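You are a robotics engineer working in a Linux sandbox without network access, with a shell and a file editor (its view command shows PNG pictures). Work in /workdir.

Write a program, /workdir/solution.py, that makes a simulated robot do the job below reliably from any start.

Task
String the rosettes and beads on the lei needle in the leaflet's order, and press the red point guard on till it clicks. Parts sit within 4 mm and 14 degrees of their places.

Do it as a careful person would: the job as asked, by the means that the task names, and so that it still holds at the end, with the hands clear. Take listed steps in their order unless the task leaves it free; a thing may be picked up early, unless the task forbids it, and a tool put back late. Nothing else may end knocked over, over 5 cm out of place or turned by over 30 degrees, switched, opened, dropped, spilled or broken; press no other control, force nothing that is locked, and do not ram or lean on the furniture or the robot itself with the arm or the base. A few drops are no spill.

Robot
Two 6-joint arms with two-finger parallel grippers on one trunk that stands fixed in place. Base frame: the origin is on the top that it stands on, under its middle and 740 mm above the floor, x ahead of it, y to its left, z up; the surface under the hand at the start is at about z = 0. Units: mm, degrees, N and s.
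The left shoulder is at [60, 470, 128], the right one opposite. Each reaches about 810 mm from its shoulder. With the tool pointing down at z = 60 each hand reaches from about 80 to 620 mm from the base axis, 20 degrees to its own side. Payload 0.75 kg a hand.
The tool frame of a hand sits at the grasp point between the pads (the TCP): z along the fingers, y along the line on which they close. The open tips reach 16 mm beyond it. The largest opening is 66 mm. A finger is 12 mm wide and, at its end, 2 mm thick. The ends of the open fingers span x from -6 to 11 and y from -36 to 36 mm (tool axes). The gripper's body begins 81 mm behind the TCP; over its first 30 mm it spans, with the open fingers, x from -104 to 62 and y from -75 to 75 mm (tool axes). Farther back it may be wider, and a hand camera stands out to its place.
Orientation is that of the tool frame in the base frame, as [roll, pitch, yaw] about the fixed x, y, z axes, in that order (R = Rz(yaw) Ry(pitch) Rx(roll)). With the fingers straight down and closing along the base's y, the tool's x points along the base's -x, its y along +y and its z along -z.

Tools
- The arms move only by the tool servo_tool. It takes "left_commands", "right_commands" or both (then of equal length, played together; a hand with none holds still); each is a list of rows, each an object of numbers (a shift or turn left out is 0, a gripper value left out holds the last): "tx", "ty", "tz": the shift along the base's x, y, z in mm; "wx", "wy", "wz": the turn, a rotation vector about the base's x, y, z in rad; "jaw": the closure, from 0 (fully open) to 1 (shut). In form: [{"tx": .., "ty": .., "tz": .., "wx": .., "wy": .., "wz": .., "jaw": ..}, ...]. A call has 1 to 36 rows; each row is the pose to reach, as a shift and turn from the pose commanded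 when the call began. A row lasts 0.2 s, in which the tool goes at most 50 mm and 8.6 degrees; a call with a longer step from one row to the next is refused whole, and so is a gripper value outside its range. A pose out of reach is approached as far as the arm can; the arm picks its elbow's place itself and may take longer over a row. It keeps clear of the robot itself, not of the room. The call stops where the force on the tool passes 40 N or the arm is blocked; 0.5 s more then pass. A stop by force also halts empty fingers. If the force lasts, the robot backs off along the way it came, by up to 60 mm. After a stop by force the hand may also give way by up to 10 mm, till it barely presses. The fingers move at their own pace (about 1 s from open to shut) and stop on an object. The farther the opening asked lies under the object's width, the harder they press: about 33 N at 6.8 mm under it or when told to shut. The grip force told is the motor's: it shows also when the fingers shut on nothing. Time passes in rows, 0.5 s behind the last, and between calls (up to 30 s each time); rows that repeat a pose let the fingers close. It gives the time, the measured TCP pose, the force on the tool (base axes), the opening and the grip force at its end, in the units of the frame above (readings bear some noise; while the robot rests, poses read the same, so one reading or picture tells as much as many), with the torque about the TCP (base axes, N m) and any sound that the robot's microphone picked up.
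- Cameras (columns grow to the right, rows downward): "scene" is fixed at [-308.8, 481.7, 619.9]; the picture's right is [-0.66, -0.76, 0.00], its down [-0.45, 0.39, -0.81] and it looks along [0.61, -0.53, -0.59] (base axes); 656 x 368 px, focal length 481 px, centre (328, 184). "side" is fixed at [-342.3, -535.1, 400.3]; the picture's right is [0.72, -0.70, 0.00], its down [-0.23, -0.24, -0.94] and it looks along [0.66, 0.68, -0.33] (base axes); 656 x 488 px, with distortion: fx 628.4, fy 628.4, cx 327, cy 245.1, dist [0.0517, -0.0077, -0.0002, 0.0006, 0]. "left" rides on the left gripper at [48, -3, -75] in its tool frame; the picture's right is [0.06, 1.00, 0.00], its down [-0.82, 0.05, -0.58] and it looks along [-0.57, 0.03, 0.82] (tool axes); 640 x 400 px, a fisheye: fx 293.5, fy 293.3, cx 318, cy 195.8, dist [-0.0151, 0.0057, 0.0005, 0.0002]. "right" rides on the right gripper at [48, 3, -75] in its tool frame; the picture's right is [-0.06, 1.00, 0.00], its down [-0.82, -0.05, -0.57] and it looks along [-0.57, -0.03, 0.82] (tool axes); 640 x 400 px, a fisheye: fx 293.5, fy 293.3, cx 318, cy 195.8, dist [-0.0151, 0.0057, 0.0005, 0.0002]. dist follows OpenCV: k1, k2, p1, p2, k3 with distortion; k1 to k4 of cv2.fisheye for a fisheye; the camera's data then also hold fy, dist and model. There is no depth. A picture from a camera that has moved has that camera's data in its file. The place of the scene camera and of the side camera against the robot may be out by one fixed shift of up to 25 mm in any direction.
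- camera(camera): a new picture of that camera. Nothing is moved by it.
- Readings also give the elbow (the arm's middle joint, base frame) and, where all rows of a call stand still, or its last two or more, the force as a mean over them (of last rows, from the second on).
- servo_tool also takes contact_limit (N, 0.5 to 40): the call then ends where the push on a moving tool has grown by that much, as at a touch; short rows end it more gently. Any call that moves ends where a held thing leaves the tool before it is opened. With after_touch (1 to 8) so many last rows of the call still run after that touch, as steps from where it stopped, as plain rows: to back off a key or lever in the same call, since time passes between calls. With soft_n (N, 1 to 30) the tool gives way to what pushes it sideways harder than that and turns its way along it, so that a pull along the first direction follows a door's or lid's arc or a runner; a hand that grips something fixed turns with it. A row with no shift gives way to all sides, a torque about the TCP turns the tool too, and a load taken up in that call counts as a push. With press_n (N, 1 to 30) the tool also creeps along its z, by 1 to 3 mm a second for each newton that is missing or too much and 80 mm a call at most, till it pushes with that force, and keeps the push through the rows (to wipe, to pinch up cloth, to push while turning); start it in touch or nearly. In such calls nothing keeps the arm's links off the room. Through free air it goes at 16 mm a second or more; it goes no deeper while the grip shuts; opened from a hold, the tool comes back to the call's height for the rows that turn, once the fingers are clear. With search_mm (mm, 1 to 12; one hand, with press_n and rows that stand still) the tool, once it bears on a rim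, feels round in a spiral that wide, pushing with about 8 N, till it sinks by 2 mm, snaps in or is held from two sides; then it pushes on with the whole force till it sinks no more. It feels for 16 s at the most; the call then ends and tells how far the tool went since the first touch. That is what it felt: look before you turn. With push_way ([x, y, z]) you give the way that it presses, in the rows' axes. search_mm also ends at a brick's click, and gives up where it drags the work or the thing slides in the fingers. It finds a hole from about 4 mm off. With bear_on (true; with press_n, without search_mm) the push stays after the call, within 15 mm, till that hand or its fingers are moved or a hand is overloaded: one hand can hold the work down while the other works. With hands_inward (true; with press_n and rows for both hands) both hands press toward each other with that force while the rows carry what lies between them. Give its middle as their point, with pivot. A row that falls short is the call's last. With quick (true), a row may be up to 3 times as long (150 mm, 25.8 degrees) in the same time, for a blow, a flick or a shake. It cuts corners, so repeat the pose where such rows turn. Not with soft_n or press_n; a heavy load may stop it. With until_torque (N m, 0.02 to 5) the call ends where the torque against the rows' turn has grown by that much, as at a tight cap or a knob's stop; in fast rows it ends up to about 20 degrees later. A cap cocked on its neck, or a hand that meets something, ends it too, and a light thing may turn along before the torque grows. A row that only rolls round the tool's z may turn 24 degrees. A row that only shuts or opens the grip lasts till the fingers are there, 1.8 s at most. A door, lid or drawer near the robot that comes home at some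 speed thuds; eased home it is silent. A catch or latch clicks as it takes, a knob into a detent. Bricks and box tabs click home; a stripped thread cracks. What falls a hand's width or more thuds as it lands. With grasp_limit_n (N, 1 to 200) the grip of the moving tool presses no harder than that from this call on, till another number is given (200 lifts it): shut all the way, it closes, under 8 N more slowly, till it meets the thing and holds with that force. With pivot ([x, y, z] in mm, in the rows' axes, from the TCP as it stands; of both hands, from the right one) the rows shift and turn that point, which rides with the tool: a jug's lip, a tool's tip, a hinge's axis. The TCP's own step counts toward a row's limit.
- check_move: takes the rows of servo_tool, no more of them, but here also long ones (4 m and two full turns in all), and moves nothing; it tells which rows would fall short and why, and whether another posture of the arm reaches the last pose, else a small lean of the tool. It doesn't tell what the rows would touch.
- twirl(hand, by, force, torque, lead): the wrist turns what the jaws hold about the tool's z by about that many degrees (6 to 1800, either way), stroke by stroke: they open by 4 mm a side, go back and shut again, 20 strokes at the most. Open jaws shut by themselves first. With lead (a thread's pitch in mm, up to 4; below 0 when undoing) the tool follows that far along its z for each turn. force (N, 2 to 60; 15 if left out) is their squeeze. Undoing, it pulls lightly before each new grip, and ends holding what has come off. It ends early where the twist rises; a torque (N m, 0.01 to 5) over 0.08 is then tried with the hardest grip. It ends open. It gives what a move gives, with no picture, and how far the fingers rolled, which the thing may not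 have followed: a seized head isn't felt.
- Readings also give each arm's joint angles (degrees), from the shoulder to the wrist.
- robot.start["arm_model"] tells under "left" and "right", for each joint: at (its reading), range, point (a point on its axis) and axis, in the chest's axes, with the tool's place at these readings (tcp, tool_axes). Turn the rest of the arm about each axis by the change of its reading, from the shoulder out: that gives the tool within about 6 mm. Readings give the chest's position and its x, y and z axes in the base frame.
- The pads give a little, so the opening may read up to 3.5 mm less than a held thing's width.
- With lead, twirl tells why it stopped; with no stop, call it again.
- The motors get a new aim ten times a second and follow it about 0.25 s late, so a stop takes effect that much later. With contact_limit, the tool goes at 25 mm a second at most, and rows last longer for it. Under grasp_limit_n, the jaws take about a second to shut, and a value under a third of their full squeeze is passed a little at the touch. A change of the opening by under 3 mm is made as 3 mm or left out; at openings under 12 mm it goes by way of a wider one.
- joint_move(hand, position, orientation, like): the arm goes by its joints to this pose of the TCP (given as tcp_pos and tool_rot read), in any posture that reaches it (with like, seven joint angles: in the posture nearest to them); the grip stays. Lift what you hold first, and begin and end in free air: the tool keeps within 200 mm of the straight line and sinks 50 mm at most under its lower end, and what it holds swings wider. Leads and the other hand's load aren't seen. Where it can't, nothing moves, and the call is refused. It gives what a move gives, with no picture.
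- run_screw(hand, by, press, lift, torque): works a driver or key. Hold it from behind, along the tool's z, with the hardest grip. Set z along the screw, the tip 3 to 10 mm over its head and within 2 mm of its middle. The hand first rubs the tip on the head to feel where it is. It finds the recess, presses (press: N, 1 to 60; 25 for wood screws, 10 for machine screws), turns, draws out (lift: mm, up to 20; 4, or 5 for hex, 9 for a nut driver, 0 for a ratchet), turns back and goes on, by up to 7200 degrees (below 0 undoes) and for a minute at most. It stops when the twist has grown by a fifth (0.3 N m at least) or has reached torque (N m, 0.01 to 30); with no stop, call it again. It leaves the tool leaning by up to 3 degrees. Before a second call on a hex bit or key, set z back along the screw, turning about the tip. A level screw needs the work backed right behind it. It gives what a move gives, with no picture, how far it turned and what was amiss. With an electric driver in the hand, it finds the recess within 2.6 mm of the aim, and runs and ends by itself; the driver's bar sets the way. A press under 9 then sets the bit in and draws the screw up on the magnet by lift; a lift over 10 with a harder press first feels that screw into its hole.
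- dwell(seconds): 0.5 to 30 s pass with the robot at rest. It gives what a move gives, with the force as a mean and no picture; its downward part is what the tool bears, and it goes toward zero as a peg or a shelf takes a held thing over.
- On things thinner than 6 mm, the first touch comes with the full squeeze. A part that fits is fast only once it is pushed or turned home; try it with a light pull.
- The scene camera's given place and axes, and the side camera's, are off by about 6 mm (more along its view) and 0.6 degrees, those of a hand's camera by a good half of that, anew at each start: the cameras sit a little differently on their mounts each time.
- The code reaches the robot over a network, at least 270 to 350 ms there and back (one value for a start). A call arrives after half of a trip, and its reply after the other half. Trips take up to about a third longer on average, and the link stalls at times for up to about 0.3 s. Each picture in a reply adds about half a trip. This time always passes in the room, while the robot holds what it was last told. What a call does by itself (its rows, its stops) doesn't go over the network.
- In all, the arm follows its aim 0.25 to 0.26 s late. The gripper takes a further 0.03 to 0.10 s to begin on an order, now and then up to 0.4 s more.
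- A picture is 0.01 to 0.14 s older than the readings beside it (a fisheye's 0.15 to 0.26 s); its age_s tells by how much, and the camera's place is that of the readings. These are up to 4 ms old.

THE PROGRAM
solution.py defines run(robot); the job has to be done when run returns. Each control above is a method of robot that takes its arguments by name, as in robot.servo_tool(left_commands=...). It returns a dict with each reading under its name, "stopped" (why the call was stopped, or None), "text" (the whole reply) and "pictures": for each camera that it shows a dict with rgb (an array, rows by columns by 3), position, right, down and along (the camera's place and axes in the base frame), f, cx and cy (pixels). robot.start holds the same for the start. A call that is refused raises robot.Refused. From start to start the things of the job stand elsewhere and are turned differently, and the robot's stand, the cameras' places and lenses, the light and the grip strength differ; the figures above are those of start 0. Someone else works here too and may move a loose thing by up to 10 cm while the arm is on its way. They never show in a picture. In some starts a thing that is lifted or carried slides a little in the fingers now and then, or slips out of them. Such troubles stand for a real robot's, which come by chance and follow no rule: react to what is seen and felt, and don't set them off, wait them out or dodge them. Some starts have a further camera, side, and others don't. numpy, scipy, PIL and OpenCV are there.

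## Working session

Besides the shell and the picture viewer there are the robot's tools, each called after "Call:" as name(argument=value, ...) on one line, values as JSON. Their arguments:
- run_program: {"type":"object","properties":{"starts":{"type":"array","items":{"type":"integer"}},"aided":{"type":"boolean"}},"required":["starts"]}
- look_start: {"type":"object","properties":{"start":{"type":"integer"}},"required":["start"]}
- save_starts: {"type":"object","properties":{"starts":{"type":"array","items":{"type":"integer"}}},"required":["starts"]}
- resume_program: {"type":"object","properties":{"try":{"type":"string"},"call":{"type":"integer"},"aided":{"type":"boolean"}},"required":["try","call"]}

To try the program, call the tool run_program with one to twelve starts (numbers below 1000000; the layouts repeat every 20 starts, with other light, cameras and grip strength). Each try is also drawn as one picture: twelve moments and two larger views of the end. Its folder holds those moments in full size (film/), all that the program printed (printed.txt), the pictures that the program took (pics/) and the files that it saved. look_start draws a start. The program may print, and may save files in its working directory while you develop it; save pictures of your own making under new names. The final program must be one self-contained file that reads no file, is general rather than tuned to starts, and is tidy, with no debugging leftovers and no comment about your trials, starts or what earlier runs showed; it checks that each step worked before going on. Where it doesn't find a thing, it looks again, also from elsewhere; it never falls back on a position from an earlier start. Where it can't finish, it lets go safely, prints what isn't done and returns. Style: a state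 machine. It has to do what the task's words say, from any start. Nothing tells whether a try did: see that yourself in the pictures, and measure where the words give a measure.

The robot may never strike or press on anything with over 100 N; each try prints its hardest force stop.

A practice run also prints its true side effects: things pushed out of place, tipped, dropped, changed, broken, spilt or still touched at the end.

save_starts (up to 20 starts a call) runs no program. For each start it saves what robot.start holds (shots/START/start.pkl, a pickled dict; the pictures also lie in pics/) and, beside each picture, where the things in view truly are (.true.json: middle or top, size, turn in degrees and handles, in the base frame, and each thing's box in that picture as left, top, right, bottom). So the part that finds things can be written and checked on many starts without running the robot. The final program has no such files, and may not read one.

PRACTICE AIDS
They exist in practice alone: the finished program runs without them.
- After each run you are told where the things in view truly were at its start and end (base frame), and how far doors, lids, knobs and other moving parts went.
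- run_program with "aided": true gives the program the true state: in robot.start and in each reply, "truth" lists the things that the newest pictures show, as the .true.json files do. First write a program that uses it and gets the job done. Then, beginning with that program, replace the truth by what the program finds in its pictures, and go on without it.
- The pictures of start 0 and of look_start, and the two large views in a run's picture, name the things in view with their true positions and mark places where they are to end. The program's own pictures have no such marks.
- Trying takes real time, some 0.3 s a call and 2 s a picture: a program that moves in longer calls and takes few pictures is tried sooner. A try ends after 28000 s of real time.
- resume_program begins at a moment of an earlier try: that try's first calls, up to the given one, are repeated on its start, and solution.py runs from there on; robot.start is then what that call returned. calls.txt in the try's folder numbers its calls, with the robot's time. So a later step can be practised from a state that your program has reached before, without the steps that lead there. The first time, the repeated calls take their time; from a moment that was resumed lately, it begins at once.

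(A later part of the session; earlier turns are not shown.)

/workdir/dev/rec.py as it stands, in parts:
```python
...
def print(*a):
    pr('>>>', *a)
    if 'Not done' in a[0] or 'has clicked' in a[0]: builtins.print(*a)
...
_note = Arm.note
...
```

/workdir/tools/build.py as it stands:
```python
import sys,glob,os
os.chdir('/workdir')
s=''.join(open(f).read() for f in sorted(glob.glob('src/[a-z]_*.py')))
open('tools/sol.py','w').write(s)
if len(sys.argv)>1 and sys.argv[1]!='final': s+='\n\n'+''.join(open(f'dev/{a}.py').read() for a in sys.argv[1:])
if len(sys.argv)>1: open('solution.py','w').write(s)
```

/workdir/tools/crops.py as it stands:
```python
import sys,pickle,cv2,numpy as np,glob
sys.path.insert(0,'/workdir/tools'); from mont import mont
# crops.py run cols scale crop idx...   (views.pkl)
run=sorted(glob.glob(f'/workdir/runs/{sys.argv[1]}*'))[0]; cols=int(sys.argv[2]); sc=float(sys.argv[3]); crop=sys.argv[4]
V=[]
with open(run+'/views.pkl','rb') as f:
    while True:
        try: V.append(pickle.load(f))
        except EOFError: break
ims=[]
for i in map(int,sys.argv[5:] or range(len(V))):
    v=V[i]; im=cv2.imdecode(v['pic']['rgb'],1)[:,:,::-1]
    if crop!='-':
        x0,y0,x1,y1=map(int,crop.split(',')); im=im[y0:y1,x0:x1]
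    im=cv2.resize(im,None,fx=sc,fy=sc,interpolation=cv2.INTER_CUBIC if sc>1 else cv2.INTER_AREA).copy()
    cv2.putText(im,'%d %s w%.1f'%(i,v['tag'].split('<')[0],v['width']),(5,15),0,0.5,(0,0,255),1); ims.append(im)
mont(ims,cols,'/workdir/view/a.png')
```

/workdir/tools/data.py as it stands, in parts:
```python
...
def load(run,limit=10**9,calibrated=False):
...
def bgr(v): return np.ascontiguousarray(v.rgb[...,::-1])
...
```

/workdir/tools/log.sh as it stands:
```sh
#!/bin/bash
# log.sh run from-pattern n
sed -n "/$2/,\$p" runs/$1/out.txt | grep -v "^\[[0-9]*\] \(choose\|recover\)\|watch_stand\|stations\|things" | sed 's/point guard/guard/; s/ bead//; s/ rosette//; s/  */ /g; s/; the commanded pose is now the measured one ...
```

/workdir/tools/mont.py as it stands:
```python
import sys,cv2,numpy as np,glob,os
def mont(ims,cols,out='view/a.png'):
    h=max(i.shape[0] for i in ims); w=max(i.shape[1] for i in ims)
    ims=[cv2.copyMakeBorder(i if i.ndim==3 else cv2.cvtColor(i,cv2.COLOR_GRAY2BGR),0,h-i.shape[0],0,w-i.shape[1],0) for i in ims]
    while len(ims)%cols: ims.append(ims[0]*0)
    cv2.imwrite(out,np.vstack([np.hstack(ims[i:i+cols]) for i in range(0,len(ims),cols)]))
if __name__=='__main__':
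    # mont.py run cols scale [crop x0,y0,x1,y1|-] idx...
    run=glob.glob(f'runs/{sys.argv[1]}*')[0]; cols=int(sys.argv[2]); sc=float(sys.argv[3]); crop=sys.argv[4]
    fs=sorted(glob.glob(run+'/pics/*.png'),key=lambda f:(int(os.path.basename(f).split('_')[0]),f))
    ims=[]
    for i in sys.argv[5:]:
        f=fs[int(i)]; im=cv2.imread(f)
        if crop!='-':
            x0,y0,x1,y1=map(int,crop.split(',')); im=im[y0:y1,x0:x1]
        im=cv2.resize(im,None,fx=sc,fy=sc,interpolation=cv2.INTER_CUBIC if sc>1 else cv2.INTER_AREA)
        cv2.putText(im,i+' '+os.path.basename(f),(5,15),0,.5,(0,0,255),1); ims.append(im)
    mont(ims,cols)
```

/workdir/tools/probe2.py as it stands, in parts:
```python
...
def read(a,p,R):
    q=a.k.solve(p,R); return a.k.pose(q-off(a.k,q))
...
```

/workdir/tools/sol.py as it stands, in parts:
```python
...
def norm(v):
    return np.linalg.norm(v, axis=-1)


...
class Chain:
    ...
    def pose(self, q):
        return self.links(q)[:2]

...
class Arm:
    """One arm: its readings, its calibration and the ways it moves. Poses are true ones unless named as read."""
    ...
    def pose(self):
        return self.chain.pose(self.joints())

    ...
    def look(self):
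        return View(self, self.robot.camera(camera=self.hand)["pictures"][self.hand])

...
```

View /workdir/view/a.png

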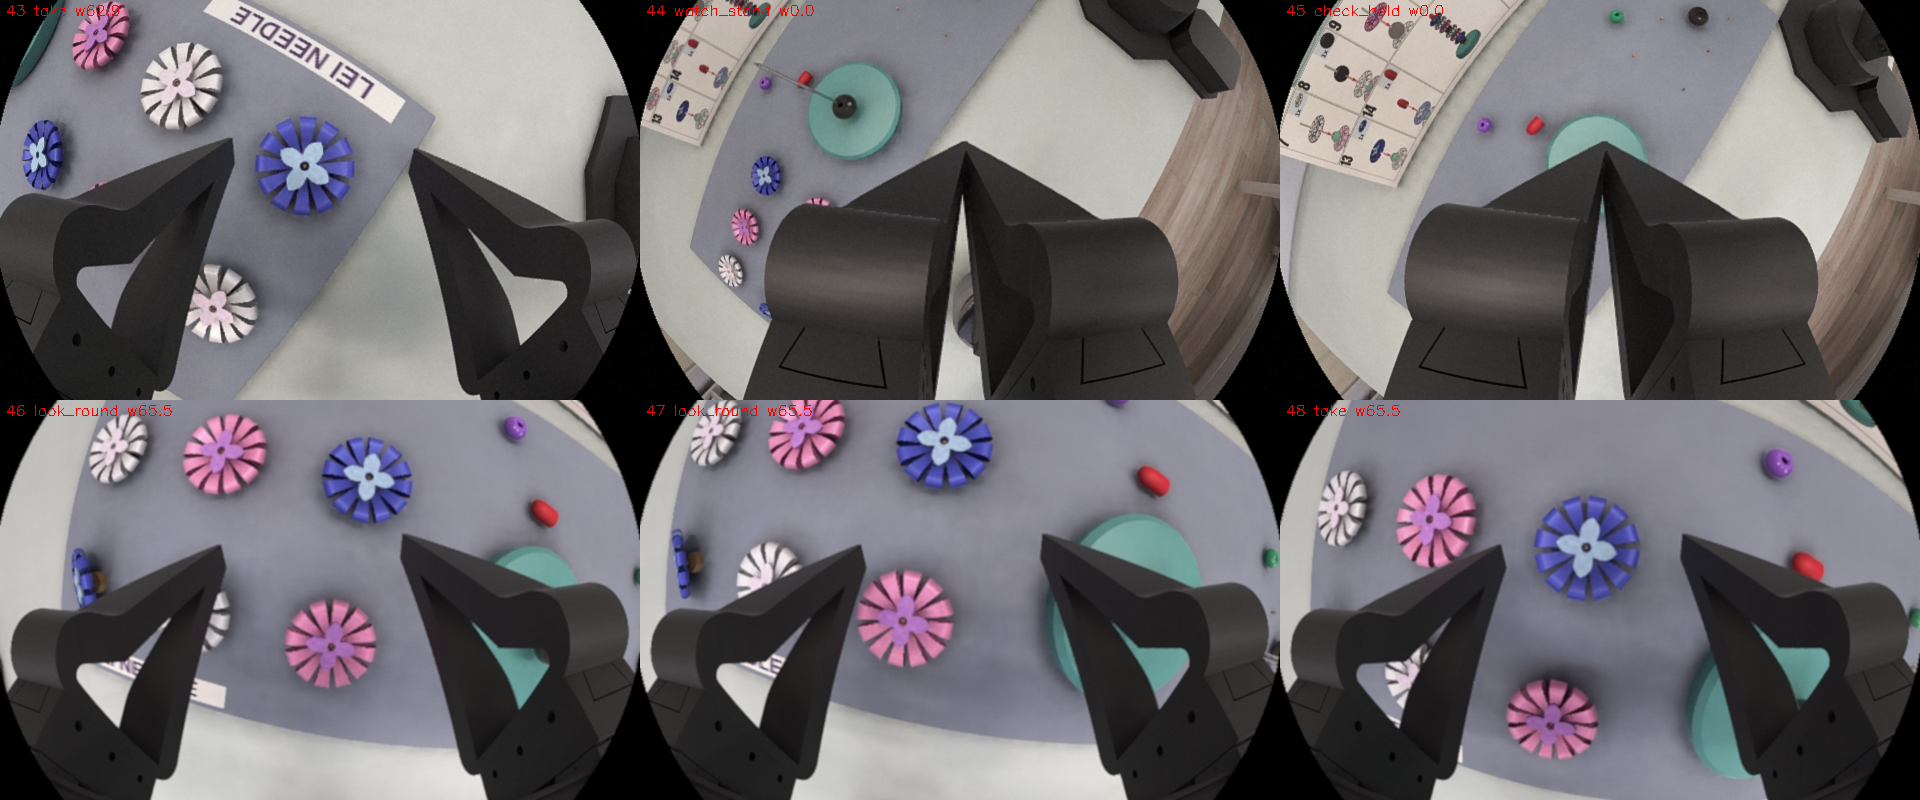

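```bash
cd /workdir && for s in 21 22 23 24 25 26 27 29 30 33 34 35; do echo "== $s: $(awk '/\] thread/{f=1} /check_hold/{ if (f && $0 !~ /NONE/) {f=0; s=$0; sub(/.*d\[/,"",s); sub(/ fit.*/,"",s); gsub(/ +/," ",s); sub(/\] tilt /," t",s); printf "%s %s|", substr($3,1,2) substr($4,1,1), s}}' runs/025_start$s/out.txt | sed 's/\. / /g')"; done; cat dev/exp1.py dev/exp2.py | cut -c1-220
```

```text
== 21: blb -0.1 -0.2 -0  t9|blr -0.3 0.5 0.7 t1|pub -0.1 -0.6 -0  t1|pir  0.1 -0.4 0.1 t2|grb -0 -0.4 0.4 t6|whr  0.3 -0.9 -0.5 t1|blb  0.1 -0.3 -0.1 t4|pir  0.4 -0.3 -0.1 t2|pub -0.4 0.4 0.1 t4|whr -0 0.1 -0.7 t9|grb  0 -0.3 0.4 t6|blr -0 -0 -0.1 t2|pog  0.2 -0.6 -0.3 t4|
== 22: blb  0.3 -0.3 0.3 t5|blr 0.1 0.4 0  t4|pub -0.1 -0.2 0.4 t3|pir -0.2 -1.3 -0.3 t6|grb -0.2 0.4 0.2 t6|whr  0 -0.1 -0.5 t5|blb  0.1 -0.1 0.4 t4|pir -0.5 -2.4 -0.3 t3|pub -0.2 0.9 0.6 t7|whr  0.1 -0.3 -0.3 t4|grb -0.1 -0.1 0.8 t7|blr 0.1 0.4 0  t2|pog -0.3 -1.2 -0  t3|
== 23: blb 0 0.1 0.6 t2|blr  0.4 -0.3 0.3 t1|pub -0.2 0.5 1.1 t4|pir  2.1 -1.1 -0.1 t6|grb -0.1 0.1 0.5 t4|whr -1 0.4 0.1 t5|blb -0 -0 0.2 t2|pir  0.3 -0.4 -0.2 t8|pub -0.1 0 0.5 t3|whr -0.2 -0.3 0.1 t2|grb -0.7 0.2 0.9 t9|blr -0.4 0 0.2 t2|pog -0.3 0.3 -0.5 t4|
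== 24: blb 0.2 0.2 0.2 t7|blr -1.1 -3.7 -0.5 t5|pub -0.3 -0.1 0.5 t4|pir -0.5 -1.7 -0.4 t8|grb 0.6 0.5 0.8 t5|whr -0.8 -3.2 0  t6|blb -0.1 -0.1 0.6 t4|pir -0.4 -1.4 -0.3 t2|pub -0.7 -0.2 0.8 t6|
== 25: blb -0.2 -0.1 0.6 t4|blr  2.1 -1.2 -0.4 t3|pub -0.3 0 0.9 t5|pir  1.7 -1.3 -0.1 t1|grb  0.1 -0.3 0.7 t5|whr -1.9 1 0.1 t5|blb -0.1 0.1 0.6 t4|pir  0.4 -0.3 0.1 t1|pub 0.3 0.3 1  t5|whr  0.2 -0.3 -0.3 t10|grb -0.1 0 1  t6|blr -1.2 0.5 -0.2 t3|pog  0.3 -0.3 -0.3 t4|
== 26: blb  0.2 -0 0.2 t2|blr -0 -0.2 0.5 t1|pub -0 -0.2 0.8 t6|pir  1 -0.7 -0.4 t5|grb  0 -0.4 0.4 t4|whr -0.8 0.4 -0.4 t4|blb  0.2 -0.2 0.3 t2|pir  0.3 -0.3 -0.5 t7|pub -0.1 0.2 0.8 t4|whr -0.1 -0.1 -0.5 t5|grb  0 -0.5 0.9 t4|blr -0.1 -0.1 0.3 t2|pog -0.3 0.7 -0.4 t4|
== 27: blb  0.1 -0 0.4 t2|blr -0.4 -1.3 -0.2 t3|pub -0.1 -0.4 0.8 t4|pir -0.2 -0.9 -0.1 t6|grb -0.1 -0.2 0.4 t5|whr -0.3 -0.5 -0.5 t4|blb 0 0.2 0.1 t0|pir -1 -3.4 -0.9 t8|
== 29: blb 0.2 0 0  t5|blr  0.9 -0.7 0.2 t2|pub  0.1 -0.2 0.3 t7|pir  1.6 -0.9 -0  t3|grb -0 -0.3 0  t6|whr -0.1 0.2 -1.3 t4|blb  0.2 -0.4 -0.2 t5|pir  0.2 -0.2 -0.2 t7|pub -0 0.1 0.4 t7|whr  0.1 -0.1 -0.5 t9|grb  0 -0.2 0.6 t2|blr  0.4 -0.3 0.1 t2|pog -0.3 0.1 -1  t4|
== 30: blb 0.2 0.1 0.1 t3|blr  1.6 -0.5 0  t1|pub -0.1 0.2 0.7 t3|pir  2 -1 -0.3 t3|grb -0.2 -0.1 0.5 t5|whr -0.1 -0.1 -0  t3|blb 0.4 0.3 0.4 t4|pir  2.3 -0.6 -0.3 t1|pub -0.3 -0.1 1.1 t6|whr -0.3 -0.2 -0.6 t5|grb -0.2 0 0.8 t7|blr -0.7 0.1 -0.5 t5|pog -0.6 -0 -0.7 t3|
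== 33: blb 0.2 0.2 0.3 t4|blr  4.2 1.2 -0.3 t1|pub 0.6 0.2 1  t6|pir  2 0.4 -0.5 t12|grb 0.5 0.3 0.5 t7|whr 0.5 0.1 0  t2|blb 0.4 0.3 0.3 t4|pir 0.4 0.3 0.6 t2|pub 0.4 0.3 1.2 t5|whr -1.6 -0.1 0.4 t3|
== 34: blb -0.1 0 -0  t14|blr -0.7 -1.1 -0.4 t6|pub -0.4 -0.2 -0.1 t4|pir -0.5 -0.7 -0.1 t5|grb  0.2 -0.5 0.5 t5|whr -0.5 -0.2 -1.2 t8|blb -0 -0.1 0.2 t0|pir -0.1 0 0.5 t3|pub -0.1 -0.1 0.6 t5|whr  0 0.7 -0.9 t9|grb -0.1 -0.1 0.7 t4|blr 0.2 0.4 0.1 t4|pog -0.4 0.5 -0.7 t3|
== 35: blb -0.5 -0.1 0.4 t1|blr  3.5 -1 -0.4 t3|pub  0.1 -0.2 0.4 t7|pir  1.8 -0.4 -0.4 t6|grb 0.1 0.2 0.8 t5|whr -1.9 -3.6 0.7 t15|whr -0.8 -0.2 -0  t2|blb -0.5 -0.2 0.3 t3|pir  1.5 -0.6 -0  t2|
def run(robot):
    dump_start(robot)
    st = pickle.load(open('/workdir/runs/018_start0/start.pkl', 'rb')); now = robot.start
    class R0: start = st
    arm = Arm(R0, 'left'); arm.robot = robot; _note(arm, now); arm.aim = arm.chain.pose(arm.q)
    def show(t):
        v = arm.look(); T = min((t for t in v.truth if 'blue' in t['name']), key=lambda t: norm(np.array(t['centre']) - arm.pose()[0]))
        pr(t, 'w', arm.width, 'sq', arm.squeeze, T['centre'], T['yaw'], T['tilt'], T['size'])
    show('open')
    for w in (52, 48, 45, 42, 39, 36):
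        try: arm.set_opening(w)
        except Trouble as e: pr(e)
        show(w)
    arm.set_opening(60); show(60)
    arm.nudge([0, 0, 60]); arm.nudge([0, 0, -15])
    out = unit((arm.pose()[0] - arm.chain.shoulder) * [1, 1, 0]); W = np.array([out, np.cross(UP, out), UP]); log = []
    def step(d):
        arm.nudge(np.array(d) @ W); log.append(np.r_[W @ arm.aim[0], W @ arm.chain.pose(arm.q)[0], np.degrees(arm.chain.follow(*arm.aim, arm.q)), np.degrees(arm.q)])
    for ax, s, n in ((1, .7, 14), (1, -.7, 16), (1, 0, 3), (0, .7, 14), (0, -.7, 16), (0, 0, 3), (2, -1.5, 14)):
        for i in range(n): step(np.eye(3)[ax] * s)
    np.save('steps.npy', log)
def run(robot):
    dump_start(robot)
    st = pickle.load(open('/workdir/runs/018_start0/start.pkl', 'rb')); now = robot.start
    class R0: start = st
    arm = Arm(R0, 'left'); arm.robot = robot; _note(arm, now); arm.aim = arm.chain.pose(arm.q)
    def tr(f, *a, **k):
        try: f(*a, **k)
        except Trouble as e: pass
        return '%.1f/%.1f' % (arm.width, arm.squeeze)
    def show(t):
        v = arm.look(); T = min((t for t in v.truth if 'blue' in t['name']), key=lambda t: norm(np.array(t['centre']) - arm.pose()[0]))
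        pr(t, 'w', arm.width, 'sq', arm.squeeze, T['centre'], T['yaw'], T['tilt'], T['size'])
    for lim in (3, 6, 12):
        pr('limit', lim, [tr(arm.play, [arm.aim] * 6, 0, grasp_limit_n=lim)] + [tr(arm.play, [arm.aim] * 1) for _ in range(5)])
        show('shut')
        pr('open', tr(arm.play, [arm.aim] * 6, 62))
    pr('limit', 12, [tr(arm.play, [arm.aim] * 7, 0, grasp_limit_n=12)] + [tr(arm.nudge, [0, 0, 4]) for _ in range(8)])
    show('lifted')
    for lim in (6, 20, 4, 12):
        pr('limit', lim, [tr(arm.play, [arm.aim] * 3, 0, grasp_limit_n=lim)] + [tr(arm.play, [arm.aim] * 1) for _ in range(3)])
        show('held')
```

```bash
cd /workdir && cat > dev/exp4.py <<'EOF'
def run(robot):
    d, force, step, n = open('/workdir/dev/resume.txt').read().split()[:4]
    st = pickle.load(open('/workdir/' + d + '/start.pkl', 'rb')); now = robot.start; pickle.dump(st, open('start.pkl', 'wb'))
    class R0: start = st
    arm = Arm(R0, 'left'); arm.robot = robot; _note(arm, now); arm.squeeze = 0
    p, R = arm.chain.pose(arm.q); arm.aim = (p - [0, 0, 10], R)
    def tr(tag, f, *a, **k):
        e = ''
        try: f(*a, **k)
        except Trouble as x: e = str(x)[-60:]
        v = arm.look(); T = min((t for t in v.truth if 'rosette' in t['name']), key=lambda t: norm(np.array(t['centre']) - arm.pose()[0]))
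        builtins.print(tag, 'w%.1f sq%.1f' % (arm.width, arm.squeeze), (arm.pose()[0] - p).round(1), T['centre'], T['tilt'], T['size'], e)
    tr('open', lambda: None)
    tr('grip', arm.grip, float(force))
    for i in range(int(n)): tr(i, arm.nudge, [0, 0, float(step)])
EOF
echo "runs/025_start21 8 4 11" > dev/resume.txt; python3 tools/build.py rec exp4
```

```text
(no output)
```

Call:
resume_program(try="runs/025_start21", call=139, aided=true)

```text
start 21: the program ran to its end; ended at 271 s after 27 calls; force stops 0; side effects: strung blue1 is still touched; picture: runs/026_start21/film.png
truly, at the start (base frame, mm): large black bead middle [260.0, -324.0, 20.0], turned 178.0 degrees; blue rosette middle [230.0, 185.0, 21.0], turned -90.0 degrees; purple bead middle [327.0, -453.0, 7.0], turned 57.0 degrees; pink rosette middle [230.0, 25.0, 21.0], turned -90.0 degrees; green bead middle [204.0, -455.0, 7.0], turned -148.0 degrees; white rosette middle [230.0, 105.0, 21.0], turned -90.0 degrees; large black bead middle [282.0, -401.0, 20.0], turned 93.0 degrees; pink rosette middle [320.0, 105.0, 21.0], turned -90.0 degrees; purple bead middle [394.0, -68.0, 16.0], turned 31.0 degrees; white rosette middle [320.0, 185.0, 21.0], turned -90.0 degrees; green bead middle [339.0, -261.0, 16.0], turned -116.0 degrees; blue rosette middle [320.0, 25.0, 21.0], turned -90.0 degrees; point guard middle [343.0, -98.0, 16.0], turned 85.0 degrees; needle stand middle [260.0, -100.0, 103.0], turned -90.0 degrees; lei needle board middle [295.0, -100.0, 12.0], turned -90.0 degrees; lei leaflet middle [557.0, -145.0, 133.0], turned -93.0 degrees
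truly, at the end (base frame, mm): large black bead middle [260.0, -324.0, 20.0], turned 178.0 degrees; blue rosette middle [226.0, 188.0, 58.0], turned -90.0 degrees; purple bead middle [327.0, -453.0, 7.0], turned 57.0 degrees; pink rosette middle [230.0, 25.0, 21.0], turned -90.0 degrees; green bead middle [204.0, -455.0, 7.0], turned -148.0 degrees; white rosette middle [230.0, 105.0, 21.0], turned -90.0 degrees; large black bead middle [260.0, -99.0, 46.0], turned 22.0 degrees; pink rosette middle [320.0, 105.0, 21.0], turned -90.0 degrees; purple bead middle [394.0, -68.0, 16.0], turned 31.0 degrees; white rosette middle [320.0, 185.0, 21.0], turned -90.0 degrees; green bead middle [339.0, -261.0, 16.0], turned -116.0 degrees; blue rosette middle [320.0, 25.0, 21.0], turned -90.0 degrees; point guard middle [341.0, -97.0, 16.0], turned 170.0 degrees; needle stand middle [260.0, -100.0, 103.0], turned -90.0 degrees; lei needle board middle [295.0, -100.0, 12.0], turned -90.0 degrees; teal t-shirt middle [515.0, -656.0, 28.0], its own corners (two of the hem, then the upper outer ends) [[452.0, -638.0, 2.0], [481.0, -725.0, 2.0], [511.0, -752.0, 1.0], [471.0, -574.0, 1.0]], the middle of its top edge [615.0, -677.0, 2.0], 20% lying open
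open w62.9 sq0.0 [0. 0. 0.] [230.0, 185.0, 21.0] 0 [48.0, 48.0, 8.0] 
grip w35.5 sq5.6 [-0.9  0.1 -1.2] [230.0, 185.0, 21.0] 1 [48.0, 48.0, 8.0] 
0 w35.0 sq8.1 [-0.9  0.1 -1.2] [230.0, 185.0, 21.0] 1 [48.0, 48.0, 8.0] 
1 w34.1 sq5.1 [-1.1 -0.  -0.4] [230.0, 185.0, 22.0] 1 [48.0, 48.0, 8.0] 
2 w33.8 sq5.3 [-1.8  0.7  5.1] [228.0, 187.0, 27.0] 1 [48.0, 48.0, 8.0] 
3 w34.3 sq6.4 [-3.8  2.6  7.6] [227.0, 188.0, 29.0] 1 [48.0, 48.0, 8.0] 
4 w34.3 sq6.5 [-4.6  3.3 11.6] [226.0, 189.0, 33.0] 1 [48.0, 48.0, 8.0] 
5 w34.3 sq6.9 [-4.5  2.9 15.1] [226.0, 188.0, 37.0] 1 [48.0, 48.0, 8.0] 
6 w34.3 sq6.3 [-4.   2.5 19.1] [227.0, 188.0, 42.0] 1 [48.0, 48.0, 8.0] 
7 w34.3 sq6.6 [-4.7  3.2 23.2] [226.0, 189.0, 45.0] 1 [48.0, 48.0, 8.0] 
8 w34.3 sq6.3 [-4.4  3.  27.2] [226.0, 188.0, 49.0] 1 [48.0, 48.0, 8.0] 
9 w34.3 sq6.2 [-4.9  3.2 31.4] [226.0, 189.0, 54.0] 1 [48.0, 48.0, 8.0] 
10 w34.3 sq6.3 [-4.4  2.9 35.5] [226.0, 188.0, 58.0] 1 [48.0, 48.0, 8.0]
```

```bash
cd /workdir && cat > dev/exp4.py <<'EOF'
def run(robot):
    d, force, *steps = open('/workdir/dev/resume.txt').read().split()
    st = pickle.load(open('/workdir/' + d + '/start.pkl', 'rb')); now = robot.start; pickle.dump(st, open('start.pkl', 'wb'))
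    class R0: start = st
    arm = Arm(R0, 'left'); arm.robot = robot; _note(arm, now); arm.squeeze = 0
    p, R = arm.chain.pose(arm.q); arm.aim = (p - [0, 0, 10], R)
    def tr(tag, f, *a, **k):
        e = ''
        try: f(*a, **k)
        except Trouble as x: e = str(x)[-90:-40]
        builtins.print(tag, 'w%.1f sq%.1f' % (arm.width, arm.squeeze), (arm.pose()[0] - p).round(1), e)
    tr('grip', arm.grip, float(force))
    for s in steps: tr(s, arm.nudge, [0, 0, float(s)])
    v = arm.look(); T = min((t for t in v.truth if 'rosette' in t['name']), key=lambda t: norm(np.array(t['centre']) - arm.pose()[0])); builtins.print(T['centre'], T['tilt'])
EOF
echo "runs/025_start21 8 37" > dev/resume.txt; python3 tools/build.py rec exp4
```

```text
(no output)
```

Call:
resume_program(try="runs/025_start21", call=139, aided=true)

```text
start 21: the program ran to its end; ended at 256 s after 5 calls; force stops 0; side effects: none; picture: runs/027_start21/film.png
truly, at the start (base frame, mm): large black bead middle [260.0, -324.0, 20.0], turned 178.0 degrees; blue rosette middle [230.0, 185.0, 21.0], turned -90.0 degrees; purple bead middle [327.0, -453.0, 7.0], turned 57.0 degrees; pink rosette middle [230.0, 25.0, 21.0], turned -90.0 degrees; green bead middle [204.0, -455.0, 7.0], turned -148.0 degrees; white rosette middle [230.0, 105.0, 21.0], turned -90.0 degrees; large black bead middle [282.0, -401.0, 20.0], turned 93.0 degrees; pink rosette middle [320.0, 105.0, 21.0], turned -90.0 degrees; purple bead middle [394.0, -68.0, 16.0], turned 31.0 degrees; white rosette middle [320.0, 185.0, 21.0], turned -90.0 degrees; green bead middle [339.0, -261.0, 16.0], turned -116.0 degrees; blue rosette middle [320.0, 25.0, 21.0], turned -90.0 degrees; point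 guard middle [343.0, -98.0, 16.0], turned 85.0 degrees; needle stand middle [260.0, -100.0, 103.0], turned -90.0 degrees; lei needle board middle [295.0, -100.0, 12.0], turned -90.0 degrees; lei leaflet middle [557.0, -145.0, 133.0], turned -93.0 degrees
truly, at the end (base frame, mm): large black bead middle [260.0, -324.0, 20.0], turned 178.0 degrees; blue rosette middle [228.0, 188.0, 25.0], turned -103.0 degrees; purple bead middle [327.0, -453.0, 7.0], turned 57.0 degrees; pink rosette middle [230.0, 25.0, 21.0], turned -90.0 degrees; green bead middle [204.0, -455.0, 7.0], turned -148.0 degrees; white rosette middle [230.0, 105.0, 21.0], turned -90.0 degrees; large black bead middle [260.0, -99.0, 46.0], turned 22.0 degrees; pink rosette middle [320.0, 105.0, 21.0], turned -90.0 degrees; purple bead middle [394.0, -68.0, 16.0], turned 31.0 degrees; white rosette middle [320.0, 185.0, 21.0], turned -90.0 degrees; green bead middle [339.0, -261.0, 16.0], turned -116.0 degrees; blue rosette middle [320.0, 25.0, 21.0], turned -90.0 degrees; point guard middle [341.0, -97.0, 16.0], turned 170.0 degrees; needle stand middle [260.0, -100.0, 103.0], turned -90.0 degrees; lei needle board middle [295.0, -100.0, 12.0], turned -90.0 degrees; teal t-shirt middle [515.0, -656.0, 28.0], its own corners (two of the hem, then the upper outer ends) [[452.0, -638.0, 2.0], [481.0, -725.0, 2.0], [511.0, -752.0, 1.0], [471.0, -574.0, 1.0]], the middle of its top edge [615.0, -677.0, 2.0], 20% lying open
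grip w35.8 sq5.0 [-0.5 -0.3 -0.5] 
37 w25.0 sq0.1 [-4.   3.3 28.5] ow 4 (left hand): the held thing left the tool; th
[228.0, 188.0, 25.0] 36
```

```bash
cd /workdir && echo "runs/025_start21 14 37 0 0" > dev/resume.txt
```

```text
(no output)
```

Call:
resume_program(try="runs/025_start21", call=139, aided=true)

```text
start 21: the program ran to its end; ended at 257 s after 6 calls; force stops 0; side effects: strung blue1 is still touched; picture: runs/028_start21/film.png
truly, at the start (base frame, mm): large black bead middle [260.0, -324.0, 20.0], turned 178.0 degrees; blue rosette middle [230.0, 185.0, 21.0], turned -90.0 degrees; purple bead middle [327.0, -453.0, 7.0], turned 57.0 degrees; pink rosette middle [230.0, 25.0, 21.0], turned -90.0 degrees; green bead middle [204.0, -455.0, 7.0], turned -148.0 degrees; white rosette middle [230.0, 105.0, 21.0], turned -90.0 degrees; large black bead middle [282.0, -401.0, 20.0], turned 93.0 degrees; pink rosette middle [320.0, 105.0, 21.0], turned -90.0 degrees; purple bead middle [394.0, -68.0, 16.0], turned 31.0 degrees; white rosette middle [320.0, 185.0, 21.0], turned -90.0 degrees; green bead middle [339.0, -261.0, 16.0], turned -116.0 degrees; blue rosette middle [320.0, 25.0, 21.0], turned -90.0 degrees; point guard middle [343.0, -98.0, 16.0], turned 85.0 degrees; needle stand middle [260.0, -100.0, 103.0], turned -90.0 degrees; lei needle board middle [295.0, -100.0, 12.0], turned -90.0 degrees; lei leaflet middle [557.0, -145.0, 133.0], turned -93.0 degrees
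truly, at the end (base frame, mm): large black bead middle [260.0, -324.0, 20.0], turned 178.0 degrees; blue rosette middle [226.0, 188.0, 50.0], turned -90.0 degrees; purple bead middle [327.0, -453.0, 7.0], turned 57.0 degrees; pink rosette middle [230.0, 25.0, 21.0], turned -90.0 degrees; green bead middle [204.0, -455.0, 7.0], turned -148.0 degrees; white rosette middle [230.0, 105.0, 21.0], turned -90.0 degrees; large black bead middle [260.0, -99.0, 46.0], turned 22.0 degrees; pink rosette middle [320.0, 105.0, 21.0], turned -90.0 degrees; purple bead middle [394.0, -68.0, 16.0], turned 31.0 degrees; white rosette middle [320.0, 185.0, 21.0], turned -90.0 degrees; green bead middle [339.0, -261.0, 16.0], turned -116.0 degrees; blue rosette middle [320.0, 25.0, 21.0], turned -90.0 degrees; point guard middle [341.0, -97.0, 16.0], turned 170.0 degrees; needle stand middle [260.0, -100.0, 103.0], turned -90.0 degrees; lei needle board middle [295.0, -100.0, 12.0], turned -90.0 degrees; teal t-shirt middle [515.0, -656.0, 28.0], its own corners (two of the hem, then the upper outer ends) [[452.0, -638.0, 2.0], [481.0, -725.0, 2.0], [511.0, -752.0, 1.0], [471.0, -574.0, 1.0]], the middle of its top edge [615.0, -677.0, 2.0], 20% lying open
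grip w31.9 sq12.1 [-0.5 -0.2 -0.4] 
37 w31.7 sq12.4 [-4.3  2.9 27.8] 
0 w31.7 sq13.0 [-4.1  2.8 28.2] 
0 w31.7 sq12.4 [-3.9  2.5 28.3] 
[226.0, 188.0, 50.0] 1
```

```bash
cd /workdir && grep -h "limit\|held\|lifted\|shut" runs/020_start0/out.txt | cut -c1-200; tools/log.sh 025_start27 "inspect 7 " 16 | cut -c1-150; grep -A14 "'thread', 7" runs/025_start27/trace.txt | head -8 | cut -c1-200; python3 - <<'EOF'
import sys; sys.path.insert(0,'/workdir/tools')
from data import *
ims=[]
for run in ('026_start21','028_start21'):
    r,a,V=load(run); ims.append(cv2.resize(bgr(V[-1])[60:260,200:440],None,fx=3,fy=3,interpolation=cv2.INTER_CUBIC))
r,a,V=load('025_start27',90)
for i in (87,): ims.append(cv2.resize(bgr(V[i])[60:260,200:440],None,fx=3,fy=3,interpolation=cv2.INTER_CUBIC))
cv2.imwrite('/workdir/view/a.png',np.hstack(ims))
EOF
```

```text
limit 3 ['39.5/5.6', '37.4/3.5', '37.4/3.9', '37.4/3.8', '37.4/3.1', '37.4/3.4']
shut w 37.4 sq 3.4 [180.0, 335.0, 21.0] -90.0 0 [48.0, 48.0, 8.0]
limit 6 ['38.4/3.6', '36.3/3.8', '36.4/3.6', '36.4/3.8', '36.4/3.4', '36.4/4.0']
shut w 36.4 sq 4.0 [177.0, 337.0, 21.0] -90.0 0 [48.0, 48.0, 8.0]
limit 12 ['36.7/6.7', '33.3/8.4', '32.5/9.4', '32.5/9.9', '32.5/10.1', '32.5/9.9']
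shut w 32.5 sq 9.9 [180.0, 335.0, 21.0] -90.0 0 [48.0, 48.0, 8.0]
limit 12 ['32.5/9.7', '32.1/9.9', '32.2/10.4', '32.2/10.8', '32.2/10.7', '32.2/9.9', '32.2/10.4', '32.2/10.5', '32.2/10.3']
lifted w 32.2 sq 10.3 [175.0, 340.0, 49.0] -90.0 1 [48.0, 48.0, 8.0]
limit 6 ['33.4/7.5', '33.4/7.9', '33.4/7.9', '33.4/7.9']
held w 33.4 sq 7.9 [176.0, 340.0, 51.0] -90.0 1 [48.0, 48.0, 8.0]
limit 20 ['30.8/18.2', '30.6/17.5', '30.6/17.5', '30.6/17.3']
held w 30.6 sq 17.3 [175.0, 339.0, 51.0] -90.0 0 [48.0, 48.0, 8.0]
limit 4 ['34.1/6.9', '34.8/6.1', '34.8/5.6', '34.8/6.2']
held w 34.8 sq 6.2 [176.0, 338.0, 51.0] -90.0 0 [48.0, 48.0, 8.0]
limit 12 ['32.8/11.0', '32.4/10.0', '32.4/10.1', '32.4/9.5']
held w 32.4 sq 9.5 [176.0, 338.0, 52.0] -90.0 0 [48.0, 48.0, 8.0]
[394] inspect 7 pink left h-105 l30 u30.0 [225 78 20]
 inspect v[83, 84] pink: d[-0.3 0.6 4] tilt 1 fit 0.54 n[56, 56] m[1, 1] s0.98 | err [-4.5 3.8 2.8] true [229 75 21] tilt 0
 take v[85] pink: d[-0.1 0.1 -0.3] tilt 1 fit 0.23 n[48] m[1] s0.98 | err [-4.7 3.9 2.5] true [229 75 21] tilt 0
 lower 401-415 short 0.0 start [-2 9 35] lag 1>7 entry 1.72 after 1.72 end [-0.3 -0.4 -0.2] Fz 1.8 rot 1.5
 width 33.4 squeeze 7.7 held [-1.88 0 11.57] wanted [-2 0 12.84]
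[420] thread 7 
 check_hold v[87] pink: d[-1 -3.4 -0.9] tilt 8 fit 0.39 n[36] m[1] s0.98 | err [-1.9 4.9 1.7] true [258 -52 241] tilt 5
 call 432 heard None stopped stopped in row 1 (left hand): the held thing left the tool w 0.0 F [0.3 -1.5 0.1] at [264.92 -35.3 209.83]
 lower 422-432 short None start [-1 -2 54] lag -1>0 entry 0.37 after 6.55 end [5.9 2.9 8.8] Fz 0.1 rot 0.0
>>> Setback: the left arm was stopped in row 1 (left hand): the held thing left the tool.
>>> The pink has slipped out of the fingers.
[434] search 7 
>>> Setback: the pink is not in sight.
[467] search 7 
>>> Setback: the pink is not in sight.
[500] search 7 
('thread', 7) 422 left gate 15.0 
 [[-0.9  0.1 -1.7  0.1 -0.9 -0.8 -0.   0.1 -0.2 -0.3  5.9]
 [-2.  -3.2 -2.5 -1.5  0.1  0.2 -0.4 -0.6 -0.3  0.2  2.9]
 [53.7 44.2 26.7 22.  19.  18.6 19.1 16.9 13.5 10.9  8.8]
 [-1.8  1.4  1.6  1.   1.9  1.1  1.3  1.   0.3  0.9  0.1]]
```

View /workdir/view/a.png

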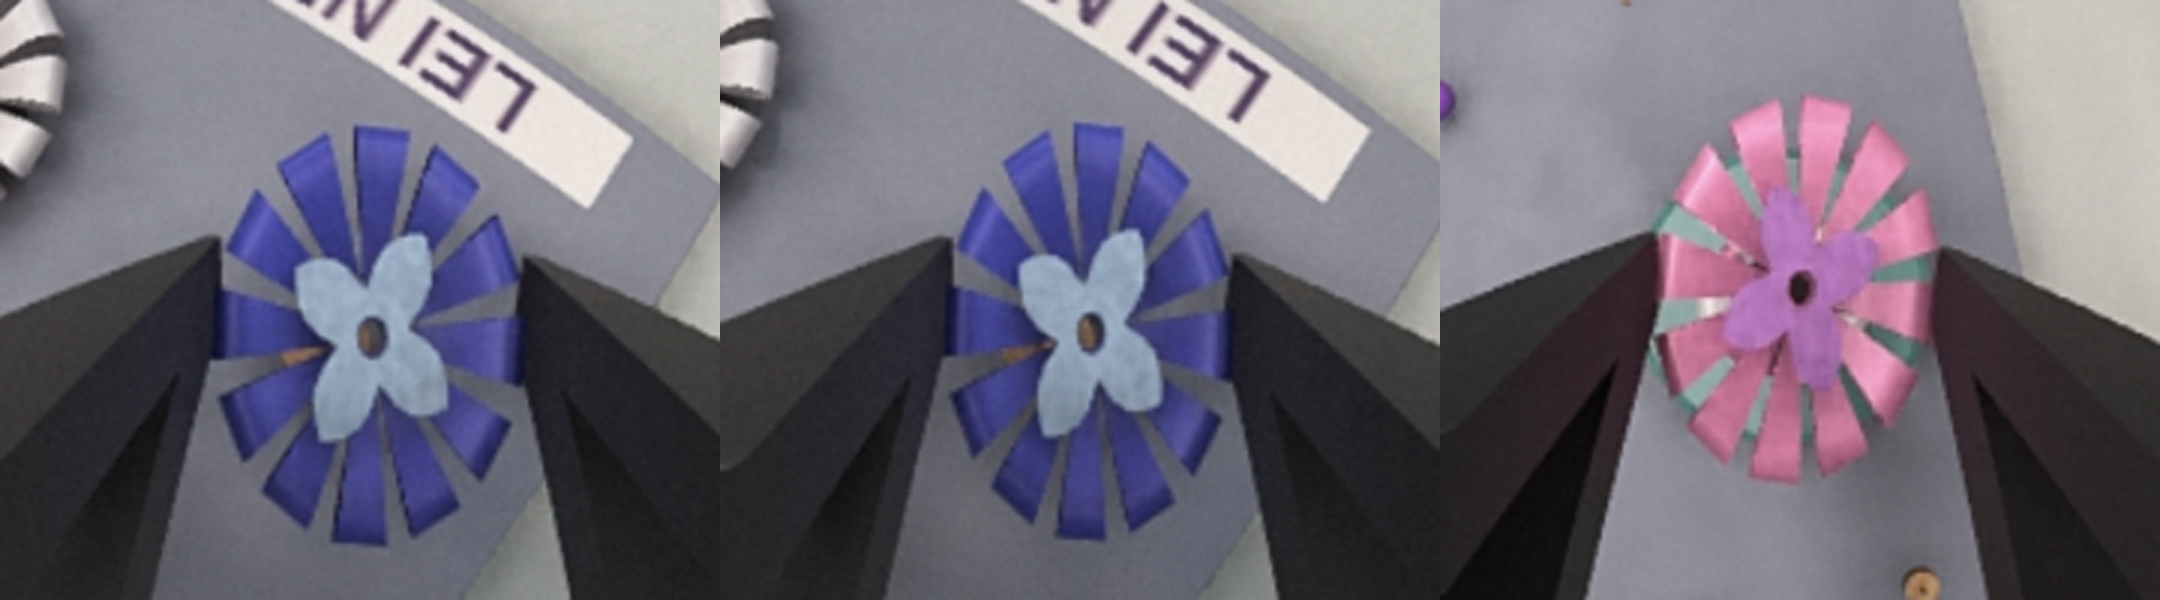

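```bash
cd /workdir && grep things runs/025_start24/out.txt | cut -c1-600; tools/log.sh 025_start35 "inspect 8 " 12 | cut -c1-150; echo; grep -c "on_needle" runs/025_start*/out.txt | tr '\n' ' ' | sed 's/runs.025_start//g; s/.out.txt//g'; echo; grep "on_needle.*NONE" runs/025_start*/out.txt | cut -c1-100 | head; python3 tools/crops.py 025_start24 3 1 - 0 1 2 4 5 6
```

```text
    things [('pink rose', 269, 162, 20), ('blue rose', 270, 81, 21), ('green bea', 328, -31, 16), ('point gua', 315, -91, 16), ('pink rose', 181, 80, 19), ('black bea', 121, -114, 18), ('purple be', 362, -259, 16), ('purple be', 303, -283, 16), ('blue rose', 177, 239, 21), ('white ros', 182, 160, 18), ('black bea', 77, -228, 10)] [212.13 -45.85  19.89]
[512] inspect 8 purple right h0 l30 u30.0 [212 -132 9]
 inspect v[99, 100] purple: d[-1.6 0.1 -1.4] tilt 2 fit 0.50 n[59, 60] m[1, 1] s1.01 | err [5.8 1.8 0.7] true [205 -134 7] tilt 0
 take v[101] purple: d[-0.4 0 -0] tilt 3 fit 0.38 n[60] m[1] s1.00 | err [5.5 1.8 0.7] true [205 -134 7] tilt 0
 lower 521-531 short 0.6 start [-2 -3 35] lag 2>5 entry 0.51 after 0.52 end [0.1 -0.2 0.6] Fz 1.2 rot 2.0
 width 16.7 squeeze 22.9 held [-2.65 -0 13.67] wanted [-2.7 0 13.59]
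[536] thread 8 
>>> Setback: the right hand has no clear way to [309 50 258].
[539] thread 8 
>>> Setback: the right hand has no clear way to [309 50 258].
[542] thread 8 
>>> Setback: the right hand has no clear way to [309 50 258].
[545] thread 8 

21:13 22:13 23:13 24:9 25:13 26:13 27:7 29:13 30:13 33:10 34:13 35:8 
```

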